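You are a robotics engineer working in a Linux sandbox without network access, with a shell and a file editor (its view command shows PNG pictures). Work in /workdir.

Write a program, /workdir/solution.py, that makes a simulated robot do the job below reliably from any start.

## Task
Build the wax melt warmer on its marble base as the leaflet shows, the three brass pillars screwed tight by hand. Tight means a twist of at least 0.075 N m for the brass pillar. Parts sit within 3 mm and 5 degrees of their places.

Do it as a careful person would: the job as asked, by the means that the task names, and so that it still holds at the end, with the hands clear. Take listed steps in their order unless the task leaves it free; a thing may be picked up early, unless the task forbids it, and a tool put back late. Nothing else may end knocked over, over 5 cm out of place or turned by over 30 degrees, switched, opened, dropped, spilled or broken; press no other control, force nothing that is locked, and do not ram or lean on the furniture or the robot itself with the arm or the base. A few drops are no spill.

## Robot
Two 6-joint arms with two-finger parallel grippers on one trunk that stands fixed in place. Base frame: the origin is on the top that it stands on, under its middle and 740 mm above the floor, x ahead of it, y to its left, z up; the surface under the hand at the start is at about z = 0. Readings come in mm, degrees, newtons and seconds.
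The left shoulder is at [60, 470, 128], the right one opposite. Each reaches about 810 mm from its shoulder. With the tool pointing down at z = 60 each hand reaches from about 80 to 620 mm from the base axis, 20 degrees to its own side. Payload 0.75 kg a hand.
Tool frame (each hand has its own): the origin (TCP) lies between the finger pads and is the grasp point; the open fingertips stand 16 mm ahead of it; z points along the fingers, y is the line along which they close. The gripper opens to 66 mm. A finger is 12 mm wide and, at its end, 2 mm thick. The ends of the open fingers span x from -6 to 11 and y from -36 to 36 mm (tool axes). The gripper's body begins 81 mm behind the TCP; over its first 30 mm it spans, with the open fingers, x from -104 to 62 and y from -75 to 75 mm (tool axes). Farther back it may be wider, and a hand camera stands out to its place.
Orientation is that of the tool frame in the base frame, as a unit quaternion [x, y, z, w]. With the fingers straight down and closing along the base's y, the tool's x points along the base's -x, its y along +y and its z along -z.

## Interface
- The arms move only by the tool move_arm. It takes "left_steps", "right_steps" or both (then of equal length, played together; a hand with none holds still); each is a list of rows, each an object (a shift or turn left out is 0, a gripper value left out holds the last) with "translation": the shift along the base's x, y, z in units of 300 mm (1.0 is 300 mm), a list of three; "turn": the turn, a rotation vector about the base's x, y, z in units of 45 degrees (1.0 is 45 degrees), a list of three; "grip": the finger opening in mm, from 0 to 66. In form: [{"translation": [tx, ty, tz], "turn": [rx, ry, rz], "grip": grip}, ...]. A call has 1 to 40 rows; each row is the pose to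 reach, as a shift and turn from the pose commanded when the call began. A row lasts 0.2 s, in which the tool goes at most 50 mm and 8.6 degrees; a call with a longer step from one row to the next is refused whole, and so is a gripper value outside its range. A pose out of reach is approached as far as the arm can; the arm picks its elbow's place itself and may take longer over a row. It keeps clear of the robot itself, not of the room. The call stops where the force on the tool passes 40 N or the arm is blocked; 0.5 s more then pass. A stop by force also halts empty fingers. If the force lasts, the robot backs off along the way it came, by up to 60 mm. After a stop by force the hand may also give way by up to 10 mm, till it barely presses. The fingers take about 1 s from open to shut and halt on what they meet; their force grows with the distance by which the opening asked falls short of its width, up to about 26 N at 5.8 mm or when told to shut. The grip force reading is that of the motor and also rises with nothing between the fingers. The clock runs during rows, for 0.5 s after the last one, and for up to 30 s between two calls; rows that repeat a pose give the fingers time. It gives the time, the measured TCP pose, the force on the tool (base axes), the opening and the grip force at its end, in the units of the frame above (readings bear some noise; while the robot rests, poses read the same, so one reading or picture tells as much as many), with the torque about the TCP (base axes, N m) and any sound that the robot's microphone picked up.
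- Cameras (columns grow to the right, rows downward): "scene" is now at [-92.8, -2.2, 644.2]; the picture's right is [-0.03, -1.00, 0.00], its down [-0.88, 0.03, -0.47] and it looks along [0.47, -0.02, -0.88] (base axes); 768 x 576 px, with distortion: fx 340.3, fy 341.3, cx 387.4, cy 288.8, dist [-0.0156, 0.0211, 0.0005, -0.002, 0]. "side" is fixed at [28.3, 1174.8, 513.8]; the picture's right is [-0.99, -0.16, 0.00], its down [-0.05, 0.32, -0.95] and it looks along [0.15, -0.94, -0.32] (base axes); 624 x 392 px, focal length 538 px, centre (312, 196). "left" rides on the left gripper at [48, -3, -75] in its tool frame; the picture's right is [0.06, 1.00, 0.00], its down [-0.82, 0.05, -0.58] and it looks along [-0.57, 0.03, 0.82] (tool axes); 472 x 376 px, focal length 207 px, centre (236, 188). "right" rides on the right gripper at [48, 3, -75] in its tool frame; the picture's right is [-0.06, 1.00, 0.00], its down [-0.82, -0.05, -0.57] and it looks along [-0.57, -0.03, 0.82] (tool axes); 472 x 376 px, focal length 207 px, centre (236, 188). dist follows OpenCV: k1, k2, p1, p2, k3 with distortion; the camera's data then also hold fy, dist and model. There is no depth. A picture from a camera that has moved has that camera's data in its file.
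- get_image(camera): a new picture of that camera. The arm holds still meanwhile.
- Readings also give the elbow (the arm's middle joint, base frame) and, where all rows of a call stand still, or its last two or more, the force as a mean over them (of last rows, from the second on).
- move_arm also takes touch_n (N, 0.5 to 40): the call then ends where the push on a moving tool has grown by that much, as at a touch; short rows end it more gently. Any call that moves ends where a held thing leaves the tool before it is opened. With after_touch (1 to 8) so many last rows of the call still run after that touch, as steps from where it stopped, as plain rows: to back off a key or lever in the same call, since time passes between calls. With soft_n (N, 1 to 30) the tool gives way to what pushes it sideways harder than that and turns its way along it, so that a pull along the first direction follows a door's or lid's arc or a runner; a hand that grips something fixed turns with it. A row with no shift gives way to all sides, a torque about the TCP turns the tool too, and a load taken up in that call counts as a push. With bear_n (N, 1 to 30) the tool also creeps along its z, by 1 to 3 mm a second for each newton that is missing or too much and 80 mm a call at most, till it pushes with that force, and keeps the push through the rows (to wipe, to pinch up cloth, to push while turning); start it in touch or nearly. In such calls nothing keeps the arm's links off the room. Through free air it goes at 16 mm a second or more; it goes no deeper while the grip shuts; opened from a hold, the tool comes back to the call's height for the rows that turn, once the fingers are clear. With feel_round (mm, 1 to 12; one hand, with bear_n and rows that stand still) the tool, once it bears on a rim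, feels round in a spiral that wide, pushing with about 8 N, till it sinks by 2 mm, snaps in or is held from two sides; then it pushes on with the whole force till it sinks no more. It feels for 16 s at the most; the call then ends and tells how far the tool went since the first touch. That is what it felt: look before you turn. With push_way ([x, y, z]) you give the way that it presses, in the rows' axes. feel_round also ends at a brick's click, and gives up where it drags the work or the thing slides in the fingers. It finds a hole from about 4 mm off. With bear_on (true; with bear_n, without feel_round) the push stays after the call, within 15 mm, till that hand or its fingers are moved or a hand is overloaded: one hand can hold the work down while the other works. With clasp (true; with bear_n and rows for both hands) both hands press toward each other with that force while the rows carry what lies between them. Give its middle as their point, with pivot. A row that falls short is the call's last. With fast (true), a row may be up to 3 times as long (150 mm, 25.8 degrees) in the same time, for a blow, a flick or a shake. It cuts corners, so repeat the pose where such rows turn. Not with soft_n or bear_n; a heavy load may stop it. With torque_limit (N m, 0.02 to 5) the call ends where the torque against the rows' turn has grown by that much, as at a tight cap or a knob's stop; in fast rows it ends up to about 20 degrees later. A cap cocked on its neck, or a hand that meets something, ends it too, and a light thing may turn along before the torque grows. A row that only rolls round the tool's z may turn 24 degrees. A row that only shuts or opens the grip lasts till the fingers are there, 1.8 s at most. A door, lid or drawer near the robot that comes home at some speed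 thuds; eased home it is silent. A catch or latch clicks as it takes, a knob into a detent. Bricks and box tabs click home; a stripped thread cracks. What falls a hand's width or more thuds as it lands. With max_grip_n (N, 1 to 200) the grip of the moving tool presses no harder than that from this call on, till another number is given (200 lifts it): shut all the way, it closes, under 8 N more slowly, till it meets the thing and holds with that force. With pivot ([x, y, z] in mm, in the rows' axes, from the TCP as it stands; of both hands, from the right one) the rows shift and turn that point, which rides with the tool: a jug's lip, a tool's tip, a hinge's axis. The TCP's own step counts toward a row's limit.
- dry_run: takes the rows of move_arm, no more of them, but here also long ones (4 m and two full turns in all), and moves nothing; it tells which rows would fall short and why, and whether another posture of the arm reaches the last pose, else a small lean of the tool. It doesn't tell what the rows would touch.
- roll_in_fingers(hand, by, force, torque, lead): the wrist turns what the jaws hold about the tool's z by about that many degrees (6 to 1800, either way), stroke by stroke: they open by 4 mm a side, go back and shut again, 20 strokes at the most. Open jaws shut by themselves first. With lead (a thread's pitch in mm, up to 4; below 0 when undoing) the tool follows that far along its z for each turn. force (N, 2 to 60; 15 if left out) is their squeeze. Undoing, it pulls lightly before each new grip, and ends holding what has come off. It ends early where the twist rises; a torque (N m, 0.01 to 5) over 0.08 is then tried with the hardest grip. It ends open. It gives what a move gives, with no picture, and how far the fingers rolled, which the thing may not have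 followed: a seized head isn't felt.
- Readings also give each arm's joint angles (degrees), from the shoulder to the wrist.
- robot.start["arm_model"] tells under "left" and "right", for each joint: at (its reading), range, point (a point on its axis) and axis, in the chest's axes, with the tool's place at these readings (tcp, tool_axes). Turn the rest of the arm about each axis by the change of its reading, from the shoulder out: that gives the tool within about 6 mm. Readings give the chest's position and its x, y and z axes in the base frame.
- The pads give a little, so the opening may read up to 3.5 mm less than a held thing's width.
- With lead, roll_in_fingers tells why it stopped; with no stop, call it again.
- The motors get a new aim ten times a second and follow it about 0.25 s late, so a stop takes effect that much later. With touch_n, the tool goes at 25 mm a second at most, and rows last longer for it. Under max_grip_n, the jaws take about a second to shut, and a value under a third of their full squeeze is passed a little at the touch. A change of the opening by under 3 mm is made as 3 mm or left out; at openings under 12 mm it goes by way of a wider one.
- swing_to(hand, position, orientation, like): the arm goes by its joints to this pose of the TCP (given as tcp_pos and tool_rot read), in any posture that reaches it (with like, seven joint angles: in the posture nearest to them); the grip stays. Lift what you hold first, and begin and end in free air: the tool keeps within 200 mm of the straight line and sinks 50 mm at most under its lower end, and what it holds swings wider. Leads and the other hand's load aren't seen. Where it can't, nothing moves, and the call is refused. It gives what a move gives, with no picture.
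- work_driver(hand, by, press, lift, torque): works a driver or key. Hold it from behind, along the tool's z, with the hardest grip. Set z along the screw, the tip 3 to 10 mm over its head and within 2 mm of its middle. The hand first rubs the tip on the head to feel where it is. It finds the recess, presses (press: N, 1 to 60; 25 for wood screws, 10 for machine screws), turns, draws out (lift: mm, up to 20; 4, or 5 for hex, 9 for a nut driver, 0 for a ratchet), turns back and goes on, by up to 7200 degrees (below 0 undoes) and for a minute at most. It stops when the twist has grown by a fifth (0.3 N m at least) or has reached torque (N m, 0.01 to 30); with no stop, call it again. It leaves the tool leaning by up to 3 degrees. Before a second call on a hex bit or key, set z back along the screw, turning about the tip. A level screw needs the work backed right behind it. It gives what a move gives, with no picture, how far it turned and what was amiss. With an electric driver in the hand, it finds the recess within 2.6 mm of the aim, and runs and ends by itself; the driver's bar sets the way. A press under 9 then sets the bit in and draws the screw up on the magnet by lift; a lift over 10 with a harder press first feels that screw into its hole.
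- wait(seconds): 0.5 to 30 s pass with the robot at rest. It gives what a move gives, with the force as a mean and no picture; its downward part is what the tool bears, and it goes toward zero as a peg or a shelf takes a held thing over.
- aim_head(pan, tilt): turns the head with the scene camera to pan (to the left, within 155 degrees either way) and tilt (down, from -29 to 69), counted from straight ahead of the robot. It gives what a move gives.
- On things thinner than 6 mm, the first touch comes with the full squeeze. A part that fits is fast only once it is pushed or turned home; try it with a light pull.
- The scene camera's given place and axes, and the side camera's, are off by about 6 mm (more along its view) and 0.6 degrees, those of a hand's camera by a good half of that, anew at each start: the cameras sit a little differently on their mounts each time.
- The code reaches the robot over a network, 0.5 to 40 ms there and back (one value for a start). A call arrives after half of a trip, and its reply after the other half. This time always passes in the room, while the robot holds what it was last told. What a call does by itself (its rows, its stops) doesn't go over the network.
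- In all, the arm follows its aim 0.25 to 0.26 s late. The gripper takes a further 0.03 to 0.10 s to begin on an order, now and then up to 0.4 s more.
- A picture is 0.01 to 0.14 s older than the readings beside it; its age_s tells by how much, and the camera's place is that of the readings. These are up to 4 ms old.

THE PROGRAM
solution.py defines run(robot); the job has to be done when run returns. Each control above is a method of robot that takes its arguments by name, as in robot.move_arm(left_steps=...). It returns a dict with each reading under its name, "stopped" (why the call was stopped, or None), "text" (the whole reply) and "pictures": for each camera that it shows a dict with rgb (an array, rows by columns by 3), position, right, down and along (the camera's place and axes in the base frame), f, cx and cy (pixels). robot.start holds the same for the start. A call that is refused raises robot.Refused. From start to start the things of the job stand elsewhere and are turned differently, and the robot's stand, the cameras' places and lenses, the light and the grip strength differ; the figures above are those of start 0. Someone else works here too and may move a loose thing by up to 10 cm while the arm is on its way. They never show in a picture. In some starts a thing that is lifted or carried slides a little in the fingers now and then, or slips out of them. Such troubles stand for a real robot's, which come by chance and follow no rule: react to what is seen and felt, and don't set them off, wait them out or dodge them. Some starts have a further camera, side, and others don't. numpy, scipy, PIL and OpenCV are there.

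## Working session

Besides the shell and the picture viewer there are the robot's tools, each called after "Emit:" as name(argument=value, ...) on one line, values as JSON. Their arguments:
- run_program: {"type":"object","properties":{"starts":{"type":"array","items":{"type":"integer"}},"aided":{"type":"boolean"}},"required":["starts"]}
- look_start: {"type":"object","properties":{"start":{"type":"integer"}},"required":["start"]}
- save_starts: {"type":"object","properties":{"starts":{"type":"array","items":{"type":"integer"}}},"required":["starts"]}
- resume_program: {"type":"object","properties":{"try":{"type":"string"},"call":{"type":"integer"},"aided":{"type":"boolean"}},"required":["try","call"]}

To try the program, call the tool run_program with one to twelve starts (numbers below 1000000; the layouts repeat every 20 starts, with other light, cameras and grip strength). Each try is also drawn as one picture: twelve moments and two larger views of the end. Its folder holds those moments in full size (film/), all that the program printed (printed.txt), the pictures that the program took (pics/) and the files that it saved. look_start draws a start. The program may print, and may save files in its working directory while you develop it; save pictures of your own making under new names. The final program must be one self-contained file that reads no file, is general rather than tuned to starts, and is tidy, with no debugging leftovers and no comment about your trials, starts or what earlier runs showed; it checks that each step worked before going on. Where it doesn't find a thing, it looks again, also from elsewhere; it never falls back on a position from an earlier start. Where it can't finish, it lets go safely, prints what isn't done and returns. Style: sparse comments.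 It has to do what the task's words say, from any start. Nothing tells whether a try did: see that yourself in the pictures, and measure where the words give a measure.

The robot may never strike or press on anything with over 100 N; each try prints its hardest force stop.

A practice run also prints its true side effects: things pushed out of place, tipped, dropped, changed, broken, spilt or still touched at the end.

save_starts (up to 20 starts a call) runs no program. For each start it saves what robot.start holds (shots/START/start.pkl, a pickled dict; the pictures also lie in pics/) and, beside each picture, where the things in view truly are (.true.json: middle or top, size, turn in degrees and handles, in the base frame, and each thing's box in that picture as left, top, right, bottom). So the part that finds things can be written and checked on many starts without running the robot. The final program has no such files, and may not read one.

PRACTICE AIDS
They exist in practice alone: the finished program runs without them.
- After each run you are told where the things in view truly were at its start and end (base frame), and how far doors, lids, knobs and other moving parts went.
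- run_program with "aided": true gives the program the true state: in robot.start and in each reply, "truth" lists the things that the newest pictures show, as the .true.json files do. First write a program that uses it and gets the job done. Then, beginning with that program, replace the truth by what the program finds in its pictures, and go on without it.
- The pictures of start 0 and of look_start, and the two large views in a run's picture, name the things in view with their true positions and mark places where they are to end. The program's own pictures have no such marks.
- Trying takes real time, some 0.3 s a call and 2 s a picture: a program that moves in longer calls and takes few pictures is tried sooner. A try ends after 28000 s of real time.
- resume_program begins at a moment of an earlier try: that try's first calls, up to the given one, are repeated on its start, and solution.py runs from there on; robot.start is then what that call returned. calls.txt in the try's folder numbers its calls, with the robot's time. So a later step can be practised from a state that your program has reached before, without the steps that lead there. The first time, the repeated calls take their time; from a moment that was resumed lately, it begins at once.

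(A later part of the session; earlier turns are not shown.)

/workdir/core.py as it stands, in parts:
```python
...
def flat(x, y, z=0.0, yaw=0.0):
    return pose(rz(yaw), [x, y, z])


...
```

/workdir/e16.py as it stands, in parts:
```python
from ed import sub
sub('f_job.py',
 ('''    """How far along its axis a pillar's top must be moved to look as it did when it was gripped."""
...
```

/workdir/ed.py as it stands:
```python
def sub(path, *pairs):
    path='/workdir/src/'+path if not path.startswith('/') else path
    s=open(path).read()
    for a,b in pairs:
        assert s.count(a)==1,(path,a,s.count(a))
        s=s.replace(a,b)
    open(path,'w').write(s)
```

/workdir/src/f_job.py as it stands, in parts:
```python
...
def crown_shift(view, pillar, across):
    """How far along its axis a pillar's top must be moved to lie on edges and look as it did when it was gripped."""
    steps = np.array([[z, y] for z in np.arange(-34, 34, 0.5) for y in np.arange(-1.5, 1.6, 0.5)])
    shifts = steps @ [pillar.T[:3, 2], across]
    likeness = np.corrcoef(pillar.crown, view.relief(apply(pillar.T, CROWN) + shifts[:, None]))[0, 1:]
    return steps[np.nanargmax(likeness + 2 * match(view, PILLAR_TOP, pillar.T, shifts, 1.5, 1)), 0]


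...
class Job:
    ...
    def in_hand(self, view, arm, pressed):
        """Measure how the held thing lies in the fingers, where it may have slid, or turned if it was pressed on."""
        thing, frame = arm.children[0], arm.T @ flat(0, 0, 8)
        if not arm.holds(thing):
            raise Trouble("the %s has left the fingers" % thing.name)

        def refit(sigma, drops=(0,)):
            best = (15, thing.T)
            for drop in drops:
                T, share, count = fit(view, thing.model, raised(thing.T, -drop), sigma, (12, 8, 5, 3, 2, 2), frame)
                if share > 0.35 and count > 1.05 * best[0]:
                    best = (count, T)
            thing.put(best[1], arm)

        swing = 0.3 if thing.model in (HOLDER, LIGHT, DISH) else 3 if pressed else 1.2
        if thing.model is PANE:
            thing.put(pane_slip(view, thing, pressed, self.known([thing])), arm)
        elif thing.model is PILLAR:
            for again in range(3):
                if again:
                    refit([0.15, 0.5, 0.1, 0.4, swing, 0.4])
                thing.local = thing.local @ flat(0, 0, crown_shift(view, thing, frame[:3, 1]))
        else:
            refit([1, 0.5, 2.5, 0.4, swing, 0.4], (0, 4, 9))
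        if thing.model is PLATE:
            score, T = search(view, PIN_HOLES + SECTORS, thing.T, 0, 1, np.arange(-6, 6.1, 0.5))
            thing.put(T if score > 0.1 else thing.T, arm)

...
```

```bash
cd /workdir && cat src/a_kin.py src/d_arm.py src/e_scene.py
```

```text
import copy
import itertools
from contextlib import suppress
from operator import itemgetter

import cv2
import numpy as np
from scipy.ndimage import map_coordinates
from scipy.optimize import least_squares
from scipy.spatial import ConvexHull
from scipy.spatial.transform import Rotation

# Lengths are in mm, angles in degrees, poses are 4x4 matrices in the robot's base frame.

UP = np.array([0.0, 0.0, 1.0])
DOWN = np.diag([-1.0, 1.0, -1.0])
UPPER, FORE, HAND, CRANK = 305.85, 300.0, 199.7, 11.23
REACH, INWARD = 599.0, 75.0
norm = np.linalg.norm
score_of = itemgetter(0)


def rot(v):
    return cv2.Rodrigues(np.radians(np.array(v, float)))[0]


def rotvec(R):
    v = np.array([R[2, 1] - R[1, 2], R[0, 2] - R[2, 0], R[1, 0] - R[0, 1]]) / 2
    if np.trace(R) < -0.9:
        return Rotation.from_matrix(R).as_rotvec(degrees=True)
    return v * heading([(np.trace(R) - 1) / 2, norm(v)]) / max(norm(v), 1e-15)


def rz(a):
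    return rot([0, 0, a])


def ry(a):
    return rot([0, a, 0])


def pose(R, p):
    T = np.eye(4)
    T[:3, :3], T[:3, 3] = R, p
    return T


def flat(x, y, z=0.0, yaw=0.0):
    return pose(rz(yaw), [x, y, z])


def inv(T):
    return pose(T[:3, :3].T, -T[:3, :3].T @ T[:3, 3])


def apply(T, P):
    return np.asarray(P, float) @ T[:3, :3].T + T[:3, 3]


def gap(A, B):
    """Shift and turn, in base axes, that take pose A to pose B."""
    return np.r_[B[:3, 3] - A[:3, 3], rotvec(B[:3, :3] @ A[:3, :3].T)]


def nudge(T, d):
    return pose(rot(d[3:6]) @ T[:3, :3], T[:3, 3] + d[:3])


def raised(T, dz):
    return flat(0, 0, dz) @ T


def wrap(a, period=360.0):
    return (a + period / 2) % period - period / 2


def heading(v):
    return np.degrees(np.arctan2(v[1], v[0]))


def lean(T):
    return np.degrees(np.arccos(min(1.0, abs(T[2, 2]))))


def fk(shoulder, q):
    A = rz(q[0])
    p = shoulder + A @ ry(q[1] + CRANK)[:, 2] * UPPER
    A = A @ ry(q[1] + q[2])
    p = p + A[:, 2] * FORE
    A = A @ rz(q[3]) @ ry(q[4]) @ rz(q[5])
    return pose(A, p + A[:, 2] * HAND)


def stretch(shoulder, T):
    return norm(T[:3, 3] - T[:3, 2] * HAND - shoulder)


def ik(shoulder, T):
    w = T[:3, 3] - T[:3, 2] * HAND - shoulder
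    bend = np.arccos(np.clip((w @ w - UPPER ** 2 - FORE ** 2) / (2 * UPPER * FORE), -1, 0.98))
    lift = heading([UPPER + FORE * np.cos(bend), FORE * np.sin(bend)])
    q0, q1, q2 = heading(w), heading([w[2], norm(w[:2])]) - lift - CRANK, np.degrees(bend) + CRANK
    W = (rz(q0) @ ry(q1 + q2)).T @ T[:3, :3]
    return np.array([q0, q1, q2, heading(W[:, 2]), heading([W[2, 2], norm(W[:2, 2])]), heading([-W[2, 0], W[2, 1]])])


def jacobian(shoulder, q):
    T = fk(shoulder, q)
    return np.array([gap(T, fk(shoulder, q + d)) for d in np.eye(6) * 0.02]).T / 0.02


# ---- Arms ----

MOUNTS = dict(left=pose(rot([-28.08, -26.47, 83.62]), [47.75, -2.9, -75.21]),
              right=pose(rot([-26.84, -28.56, 90.19]), [48.01, 3.11, -75.19]))


class Trouble(Exception):
    """Something went wrong that may be put right."""


class Failure(Exception):
    """The job cannot go on."""


class Arm:
    """An arm whose joint offsets and camera mount are measured, and whose joint friction is fed forward."""

    def __init__(self, robot, side):
        self.robot, self.side = robot, side
        self.sign = 1 if side == "left" else -1
        self.shoulder = np.array([60.0, 470.0 * self.sign, 128.0])
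        self.offset, self.mount, self.finger_mount = np.zeros(6), MOUNTS[side], MOUNTS[side]
        self.width = np.array([0.3, 1.1, 0.72, 0.15, 0.24, 0.25])
        self.bias, self.way = np.zeros(6), np.zeros(6)
        self.children, self.stops = [], []
        self.parked, self.adrift, self.shut = False, True, False
        self.read(robot.start)
        self.command = self.q + self.band(self.q)[0]
        self.find_mount(robot.start["pictures"][side])

    def read(self, reply):
        q = np.array(reply[self.side + "_joint angles"])[[0, 1, 3, 4, 5, 6]]
        q = q * ([-1, 1, 1, -1, 1, -1] if self.side == "left" else 1)
        J = jacobian(self.shoulder, q)[:3]
        miss = reply[self.side + "_tcp_pos"] - fk(self.shoulder, q)[:3, 3]
        self.q = q + J.T @ np.linalg.solve(J @ J.T + np.eye(3), miss)
        self.opening = reply[self.side + "_opening"]
        self.reply = reply

    @property
    def T(self):
        return fk(self.shoulder, self.q + self.offset)

    def azimuth(self, p):
        return heading(p[:2] - self.shoulder[:2])

    def aim(self, p, yaw=0.0, tilt=0.0):
        """The tool at p, turned by yaw from the arm's own direction and tilted to point away from the shoulder."""
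        return pose(rz(self.azimuth(p)) @ ry(-tilt) @ rz(yaw) @ DOWN, p)

    def reaches(self, T, margin=0.0):
        q = ik(self.shoulder, T)
        return (stretch(self.shoulder, T) < REACH - margin and self.inward(q) < INWARD and -95 < q[1] < 66
                and q[2] < 165 and abs(q[3]) < 100 and 10 < q[4] < 121 and abs(q[5]) < 160)

    def inward(self, q):
        return (self.offset[0] - q[0]) * self.sign

    def holds(self, thing):
        return max(0.9, thing.width - 4.5) < self.opening < thing.width + 2.5

    def eased(self, T, pivot=None):
        """T, tilted about a point as far as it takes to reach it."""
        pivot = T[:3, 3] if pivot is None else pivot
        for _ in range(60):
            q = ik(self.shoulder, T)
            far, across = stretch(self.shoulder, T) > REACH or q[4] > 121, self.inward(q) > INWARD
            if not (far or across):
                break
            R = rot(rz(self.azimuth(pivot)) @ [-self.sign * int(across), -int(far), 0])
            T = pose(R, pivot - R @ pivot) @ T
        return T

    def polar(self, T):
        """Radius, azimuth and height of the tool, then its tilt (two numbers) and roll in the arm's plane."""
        p, a = T[:3, 3], self.azimuth(T[:3, 3])
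        R = rz(-a) @ T[:3, :3] @ DOWN
        swing = np.cross(UP, R[:, 2])
        swing *= heading([R[2, 2], norm(swing)]) / max(norm(swing), 1e-12)
        return np.r_[norm(p[:2] - self.shoulder[:2]), a, p[2], swing[:2], heading((rot(-swing) @ R)[:, 0])]

    def between(self, start, goal, shares):
        a, b = self.polar(start), self.polar(goal)
        return [flat(*self.shoulder[:2], z, azimuth) @ pose(rot([*tilt, 0]) @ rz(roll) @ DOWN, [radius, 0, 0])
                for radius, azimuth, z, *tilt, roll in a + np.outer(shares, b - a)]

    def path(self, start, goal, speed):
        length = max(norm(goal[:3, 3] - start[:3, 3]), norm((self.polar(goal) - self.polar(start))[3:]) * 3.5)
        n = int(max(2, np.ceil(length / speed * 7.5), min(6, np.sqrt(length) * 1.3)))
        t = np.arange(1, n + 1) / n
        return self.between(start, goal, t * t * (3 - 2 * t))

    def band(self, q):
        """Middle and half width of each joint's dead band between command and rest."""
        load = np.sin(np.radians(q[1] + CRANK)) + 0.55 * np.sin(np.radians(q[1] + q[2]))
        return self.bias + [0, -1.1 * load, 0, 0, 0, 0], self.width * [1, 0.9 + abs(load), 1, 1, 1, 1] / 2

    def anchor(self):
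        """Give an absolute pose, so that the commanded one is known exactly from here on."""
        self.bias, self.adrift = np.zeros(6), False
        self.command = self.q + self.band(self.q)[0]
        T, like = fk(self.shoulder, self.command), self.reply[self.side + "_joint angles"]
        turn = Rotation.from_matrix(T[:3, :3]).as_quat()
        with suppress(self.robot.Refused):
            self.read(self.robot.swing_to(hand=self.side, position=list(T[:3, 3]), orientation=list(turn), like=like))

    def send(self, commands, hold=2, grip=None, **options):
        """Play joint commands as rows. False if they end at the torque limit; any other stop is trouble."""
        chain = [self.command]
        for b in commands:
            a = chain[-1]
            step = gap(fk(self.shoulder, a), fk(self.shoulder, b))
            only_rolls = (a[:5] == b[:5]).all()
            n = 1 + int(abs(b[5] - a[5]) / 23 if only_rolls else max(norm(step[:3]) / 45, norm(step[3:]) / 7.5))
            chain += [a + (b - a) * (i + 1) / n for i in range(n - 1)] + [b]
        chain += chain[-1:] * hold
        while len(chain) > 1:
            steps = [gap(fk(self.shoulder, chain[0]), fk(self.shoulder, q)) for q in chain[1:41]]
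            n = next((i for i, d in enumerate(steps) if norm(d[3:]) > 155), len(steps))
            rows = [dict(translation=list(d[:3] / 300), turn=list(d[3:] / 45)) for d in steps[:n]]
            if grip is not None:
                rows[0]["grip"], self.shut = float(grip), grip == 0
            lead = chain[0] - self.q
            self.read(self.robot.move_arm(**{self.side + "_steps": rows}, **options))
            chain, why = chain[n:], self.reply["stopped"] or "out of reach" * ("out of reach" in self.reply["text"])
            self.command = self.q + lead if why else chain[0]
            self.adrift |= bool(why)
            if why and "torque grew" in why:
                return False
            if why:
                raise Trouble(why)
        return True

    def move(self, *goals, speed=150, **options):
        return self.follow([T for a, b in zip((self.T, *goals), goals) for T in self.path(a, b, speed)], **options)

    def follow(self, poses, free=True, **options):
        """Go through these poses, each joint led by its dead band; in free air, learn where the bands lie."""
        aim, way, self.parked = self.q.copy(), self.way.copy(), False
        middle, half = self.band(aim)
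        slack, run, commands = np.clip(self.command - aim - middle, -half, half), np.zeros(6), []
        for T in poses:
            q = ik(self.shoulder, T) - self.offset
            middle, half = self.band(q)
            go, sense = abs(q - aim) > 0.04, np.sign(q - aim)
            run[go & (sense != way)] = 0
            run[go] += abs(q - aim)[go]
            way[go], aim[go] = sense[go], q[go]
            slack = np.where(go, way * half, slack)
            commands.append(aim + middle + slack)
        self.way = way
        done = self.send(commands, **options)
        if free:
            middle, half = self.band(self.q)
            lead, slid = self.command - middle - self.q, (run > 0) & (run - (aim - self.q) * way > 0.06)
            miss = lead - np.where(slid, way * half, np.clip(lead, -half, half))
            self.bias = self.bias + miss - 0.55 * np.clip(miss, -0.4, 0.4)
        return done

    def roll(self, angle, step=22.0, **options):
        angles = np.linspace(self.command[5], angle, int(abs(angle - self.command[5]) / step) + 2)[1:]
        return self.send([np.r_[self.command[:5], a] for a in angles], hold=0, **options)

    def relax(self, press, **options):
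        """Command the middle of the dead bands, so that shaking leaves the arm where it is; press leans it downward."""
        middle, half = self.band(self.q)
        self.send([self.q + middle + half * [0, press, 0, 0, 0, 0]], **options)

    def settle(self, goal, point, tolerance, tries=3):
        """Correct until a point that rides with the tool is that close, sideways, to where the goal puts it."""
        local = apply(inv(goal), point)
        for _ in range(tries):
            miss = apply(self.T, local) - point
            if norm(miss[:2]) < tolerance and abs(miss[2]) < 2 + tolerance and norm(gap(self.T, goal)[3:]) < 1.5:
                break
            self.move(goal, speed=40)

    def grip(self, opening, force=200):
        for again in range(6):
            before = self.opening
            self.send([self.command], hold=0, grip=opening, max_grip_n=force)
            if abs(self.opening - opening) < 0.8 or (again and abs(self.opening - before) < 0.4):
                break

    def look(self):
        view = View(self.robot.get_image(camera=self.side)["pictures"][self.side], self.T @ self.mount)
        view.solids = solids(fingers(self.opening), self.T)
        return view

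    def find_mount(self, picture):
        """The open fingers in the hand's picture tell where its camera sits."""
        view, model = View(picture, self.mount), finger_edges(self.opening)
        _, T = max((search(view, model, flat(0, 0, z), 8, 1, blur=3) for z in range(-8, 9, 2)), key=score_of)
        T, share, _ = fit(view, model, T, [4, 4, 4, 0.4, 0.4, 0.4], (8, 6, 4, 3, 2, 2))
        if share > 0.4:
            self.mount = self.finger_mount = inv(T) @ self.mount


def calibrate(arms, sightings):
    """Fit joint offsets and mounts to (arm, joint angles, base as seen). Gives the base and the worst miss."""
    doubt = np.tile([1.2, 1.5, 2, 2.5, 2.5, 2.5, 0.5, 0.5, 0.5, 0.25, 0.25, 0.25], len(arms))

    def misses(x):
        base, own = flat(x[-3], x[-2], 0, x[-1]), dict(zip(arms, x[:-3].reshape(-1, 12)))
        gaps = [gap(base, fk(arm.shoulder, q + own[arm][:6]) @ nudge(arm.finger_mount, own[arm][6:]) @ seen)
                for arm, q, seen in sightings]
        return np.r_[np.divide(gaps, [0.5, 0.5, 0.8, 0.4, 0.4, 0.25]).ravel(), x[:-3] / doubt]

    arm, q, seen = sightings[0]
    first = fk(arm.shoulder, q) @ arm.mount @ seen
    x = least_squares(misses, np.r_[0 * doubt, first[:2, 3], heading(first[:, 0])], loss="soft_l1", f_scale=2).x
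    for arm, own in zip(arms, x[:-3].reshape(-1, 12)):
        arm.offset, arm.mount = own[:6], nudge(arm.finger_mount, own[6:])
    return flat(x[-3], x[-2], 0, x[-1]), abs(misses(x)).max()


# ---- The table as the head camera sees it ----

CELL = 3.0
TABLE = np.stack(np.meshgrid(np.arange(30, 690, CELL), np.arange(-590, 590, CELL), [0.0], indexing="ij"), -1)[:, :, 0]
WORKPLACE = (TABLE[..., 0] >= 60) & (abs(TABLE[..., 1]) <= 560)


def find_leaflet(view):
    _, T = max((search(view, LEAFLET, flat(520, y), 150, 5, range(-16, 17, 4), blur=2.5) for y in (-100, 50, 200)),
               key=score_of)
    return fit(view, LEAFLET, T, [10, 10, 0.1, 0.01, 0.01, 4])[0]


def open_table(view):
    """The cells of the workplace that no known thing covers in this picture."""
    covered = np.zeros(view.rgb.shape[:2], np.uint8)
    for piece, T in view.solids:
        cv2.fillConvexPoly(covered, silhouette(view, apply(T, piece.P))[1].round().astype(np.int32), 1)
    uv = view.pixels(TABLE)
    return WORKPLACE & view.framed(uv) & (sample(cv2.dilate(covered, np.ones((5, 5))).astype(np.float32), uv) == 0)


def table_colours(view, free):
    """Log brightness, red over green and green over blue of each cell, against the bare table's."""
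    logs = np.log(cv2.GaussianBlur(view.rgb.astype(np.float32), (0, 0), 0.7) + 12)
    r, g, b = (sample(logs[..., c], view.pixels(TABLE)) for c in range(3))
    colours = np.stack([(r + g + b) / 3, r - g, g - b], -1)
    return colours - np.median(colours[free], 0)


def blobs(marks, size):
    """The strongest patches of about this radius among the table's cells, as (strength, point)."""
    marks, width = marks.astype(np.float32), size / CELL
    spots = cv2.GaussianBlur(marks, (0, 0), 0.6 * width) - cv2.GaussianBlur(marks, (0, 0), 1.5 * width)
    peaks = (spots == cv2.dilate(spots, np.ones((13, 13)))) & (spots > max(0.03, 0.25 * spots.max()))
    return sorted(zip(spots[peaks], TABLE[peaks]), key=score_of, reverse=True)[:4]


def arrivals(view, before, size):
    """Spots where something that is not the bare table has come since the picture before."""
    free = open_table(view)
    now, then = (table_colours(v, free) * [1, 2, 2] for v in (view, before))
    change = np.minimum(norm(now - then, axis=-1), norm(now, axis=-1)) * WORKPLACE
    return [spot for strength, spot in blobs(np.clip(change / 0.2 - 0.3, 0, 1), size) if strength > 0.1]


def coloured(view, colour):
    """How nearly each open cell of the workplace has this colour."""
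    free = open_table(view)
    off = (table_colours(view, free) - colour) / ([0.25, 0.05, 0.05] + np.abs(colour) * [0, 0.25, 0.15])
    return np.exp(-(off ** 2).sum(-1) / 2) * free


def nearer(view, spot, z):
    """The point at this height that the camera sees in front of a spot on the table."""
    return spot + (view.T[:3, 3] - spot) * z / view.T[2, 3]


def find_tubes(view):
    """Room for the next job's tubes, 60 to 100 high, whose walls mirror the table so that only their mouths show."""
    return [Piece(np.vstack([lathe((26, 0), (26, z), at=nearer(view, spot, z)[:2], n=12) for z in (60, 100)]))
            for strength, spot in blobs(coloured(view, (-0.65, -0.08, -0.15)), 20) if strength > 0.15]


def find_on_table(view, thing):
    """The best match for a thing among the spots that have its colour and size, with its score."""
    model, best = thing.assembly(), (0.0, None)
    for strength, spot in blobs(coloured(view, thing.colour), thing.size):
        T = flat(*nearer(view, spot, min(thing.height, 18))[:2])
        T = search(view, model, T, 57 if thing.period else 18, 3, thing.yaws(6))[1]
        T = fit(view, model, T, [4, 4, 0.1, 0.01, 0.01, 4 if thing.period else 0.01], (3, 2, 2))[0]
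        score = search(view, model, T, 0, 1, blur=1.0)[0] * min(1.0, strength / 0.25) ** 0.5
        score *= 0.5 ** sum(norm(T[:2, 3] - p) < 30 for p in thing.not_at)
        best = max(best, (score, T), key=score_of)
    return best


def locate(views, thing, points, room):
    """The best (score, pose) for a round thing that rests, in any attitude, near one of these points."""
    middle, hull = flat(0, 0, thing.height / 2), thing.hull()

    def spun(T, turn):
        return T @ middle @ pose(rot(turn), [0, 0, 0]) @ inv(middle)

    def rated(poses, shifts, blur):
        score, T = best_match(views, thing.body, poses, shifts, blur, 30)
        lowest = apply(T, hull)[:, 2].min()
        support = min(lowest, room.clearance(T, as_balls(hull)))
        return score - (0.03 if lowest < 5 else 0.008) * max(0, abs(support) - 2 * blur), T

    def attitudes(point, tilts, count):
        return [pose(rz(a) @ ry(tilt), point) @ inv(middle) for tilt in tilts
                for a in np.linspace(0, 360, max(1, round(count * np.sin(np.radians(tilt)))), endpoint=False)]

    def refined(found, stages):
        for keep, turn, step, blur in stages:
            spins, shifts = box({-turn, 0, turn}, {-turn, 0, turn}, [0]), grid(2 * step, step, np.arange(-2, 3) * step)
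            kept = sorted(found, key=score_of)[-keep:]
            found = [rated([spun(T, spin) for spin in spins], shifts, blur) for _, T in kept]
        return max(found, key=score_of)

    def way_up(T):
        return sum(best_match([view], thing.body, [T], grid(2, 0.5) @ view.T[:3, :3].T, 1.0, 60)[0] for view in views)

    lying = [raised(T, -apply(T, hull)[:, 2].min()) for T in attitudes(points[0], (0, 90, 180), 36)]
    score, T = refined([rated([T], grid(27, 3), 2) for T in lying], [(4, 0, 1, 1.2)])
    if room.clearance(np.eye(4), as_balls(points)) < thing.size + 10:
        centre = points.mean(0)
        shifts = np.vstack([point - centre + grid(16, 4, (-4, 0, 4)) for point in points])
        shifts = np.unique(np.round(shifts / 4), axis=0) * 4
        perched = refined([rated([T], shifts, 2.5) for T in attitudes(centre, range(0, 181, 30), 12)],
                          [(12, 10, 2, 2), (5, 6, 1.5, 1.5), (2, 3, 1, 1.2)])
        score, T = perched if perched[0] > score + 0.02 else (score, T)
    return score, max(T, spun(T, [0, 180, 0]), key=way_up)


def make_things():
    wood, white = (-0.75, 0.19, 0.14), (0.08, -0.08, -0.18)
    things = dict(base=Thing("marble base", BASE, white, 70, 120),
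                  stand=Thing("pane stand", STAND, wood, 50, 180),
                  block=Thing("pillar block", BLOCK, wood, 25, 180),
                  plate=Thing("top plate", PLATE, (-0.96, -0.1, -0.24), 68, 120, width=55.5, grip=23),
                  holder=Thing("teal holder", HOLDER, (-0.45, -0.62, -0.23), 23, width=46, grip=26),
                  light=Thing("night light", LIGHT, (-0.45, 0.75, -0.11), 18, width=38, grip=24.5, force=10),
                  dish=Thing("melt dish", DISH, white, 30, width=60, grip=25),
                  wax=Thing("wax melt", WAX, (-0.2, 0.21, -0.73), 17, width=33, grip=26.5, force=10))
    for name, body in BODIES.items():
        things[name].body = body
    for hole, slot in zip(HOLES, SLOTS):
        Thing("brass pillar", PILLAR, (-0.4, 0.2, 0.6), 8, width=14, grip=75).put(hole, things["block"])
        Thing("amber pane", PANE, (-0.6, 0.47, 0.45), 30, 180, width=3, grip=62).put(slot, things["stand"])
    return things
```

```bash
cd /workdir && python3 - <<'E'
from ed import sub
sub('f_job.py',("""            for again in range(3):
                if again:
                    refit([0.15, 0.5, 0.1, 0.4, swing, 0.4])
                thing.local = thing.local @ flat(0, 0, crown_shift(view, thing, frame[:3, 1]))
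""","""            for again in range(3):
                if again:
                    refit([0.15, 0.5, 0.1, 0.4, swing, 0.4])
                slide = crown_shift(view, thing, frame[:3, 1])
                if again or abs(slide) > 8:
                    thing.local = thing.local @ flat(0, 0, slide)
"""))
E
cat build.sh; ./build.sh dbg.py; time OMP_NUM_THREADS=1 python3 t86.py
```

```text
#!/bin/sh
cd /workdir
cat src/*.py > core.py
cat core.py "$@" > solution.py
x 36 median abs [0.67 0.32 0.65 0.22 0.41 0.02] 95% [3.28 1.68 1.28 0.84 2.06 0.15]
s 352 median abs [0.02 0.01 0.12 0.01 0.03 0.  ] 95% [0.59 0.08 0.54 0.11 0.36 0.03]
x 17 0 [ 3.3 -2.9 -1.1  1.3  2.  -0. ]
s 3 2 [-4.   0.3  0.  -0.1 -3.3  0. ]
s 12 2 [-7.   0.1 -2.6  0.  -5.4 -0. ]
s 37 0 [ 6.   0.2 14.3 -0.1  0.2  0. ]
s 37 1 [ 6.1  0.1 14.8 -0.   0.3  0. ]
s 37 2 [ 4.2  0.  14.5 -0.  -1.2 -0. ]
s 37 3 [ 4.7  0.1 13.8 -0.1 -0.9  0. ]
s 37 4 [-0.3  0.2 16.2 -0.1 -5.8  0. ]
s 37 5 [ 6.8 -0.  11.   0.   0.1 -0. ]
s 37 6 [ 5.2  0.1 11.6 -0.  -1.6  0. ]
s 39 2 [ 1.4 -0.1  3.5  0.  -0.2 -0. ]
s 50 2 [-2.9  0.2 -0.7 -0.1 -2.5  0. ]
s 107 0 [ 5.9  0.  24.8  0.4  1.6 -0.1]
s 107 1 [12.2  0.1 22.4  0.7  5.7 -0.1]
s 107 2 [ 5.7  0.3 -5.7  0.8  5.7 -0.1]
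real	1m21.356s
user	2m21.935s
sys	0m12.325s
```

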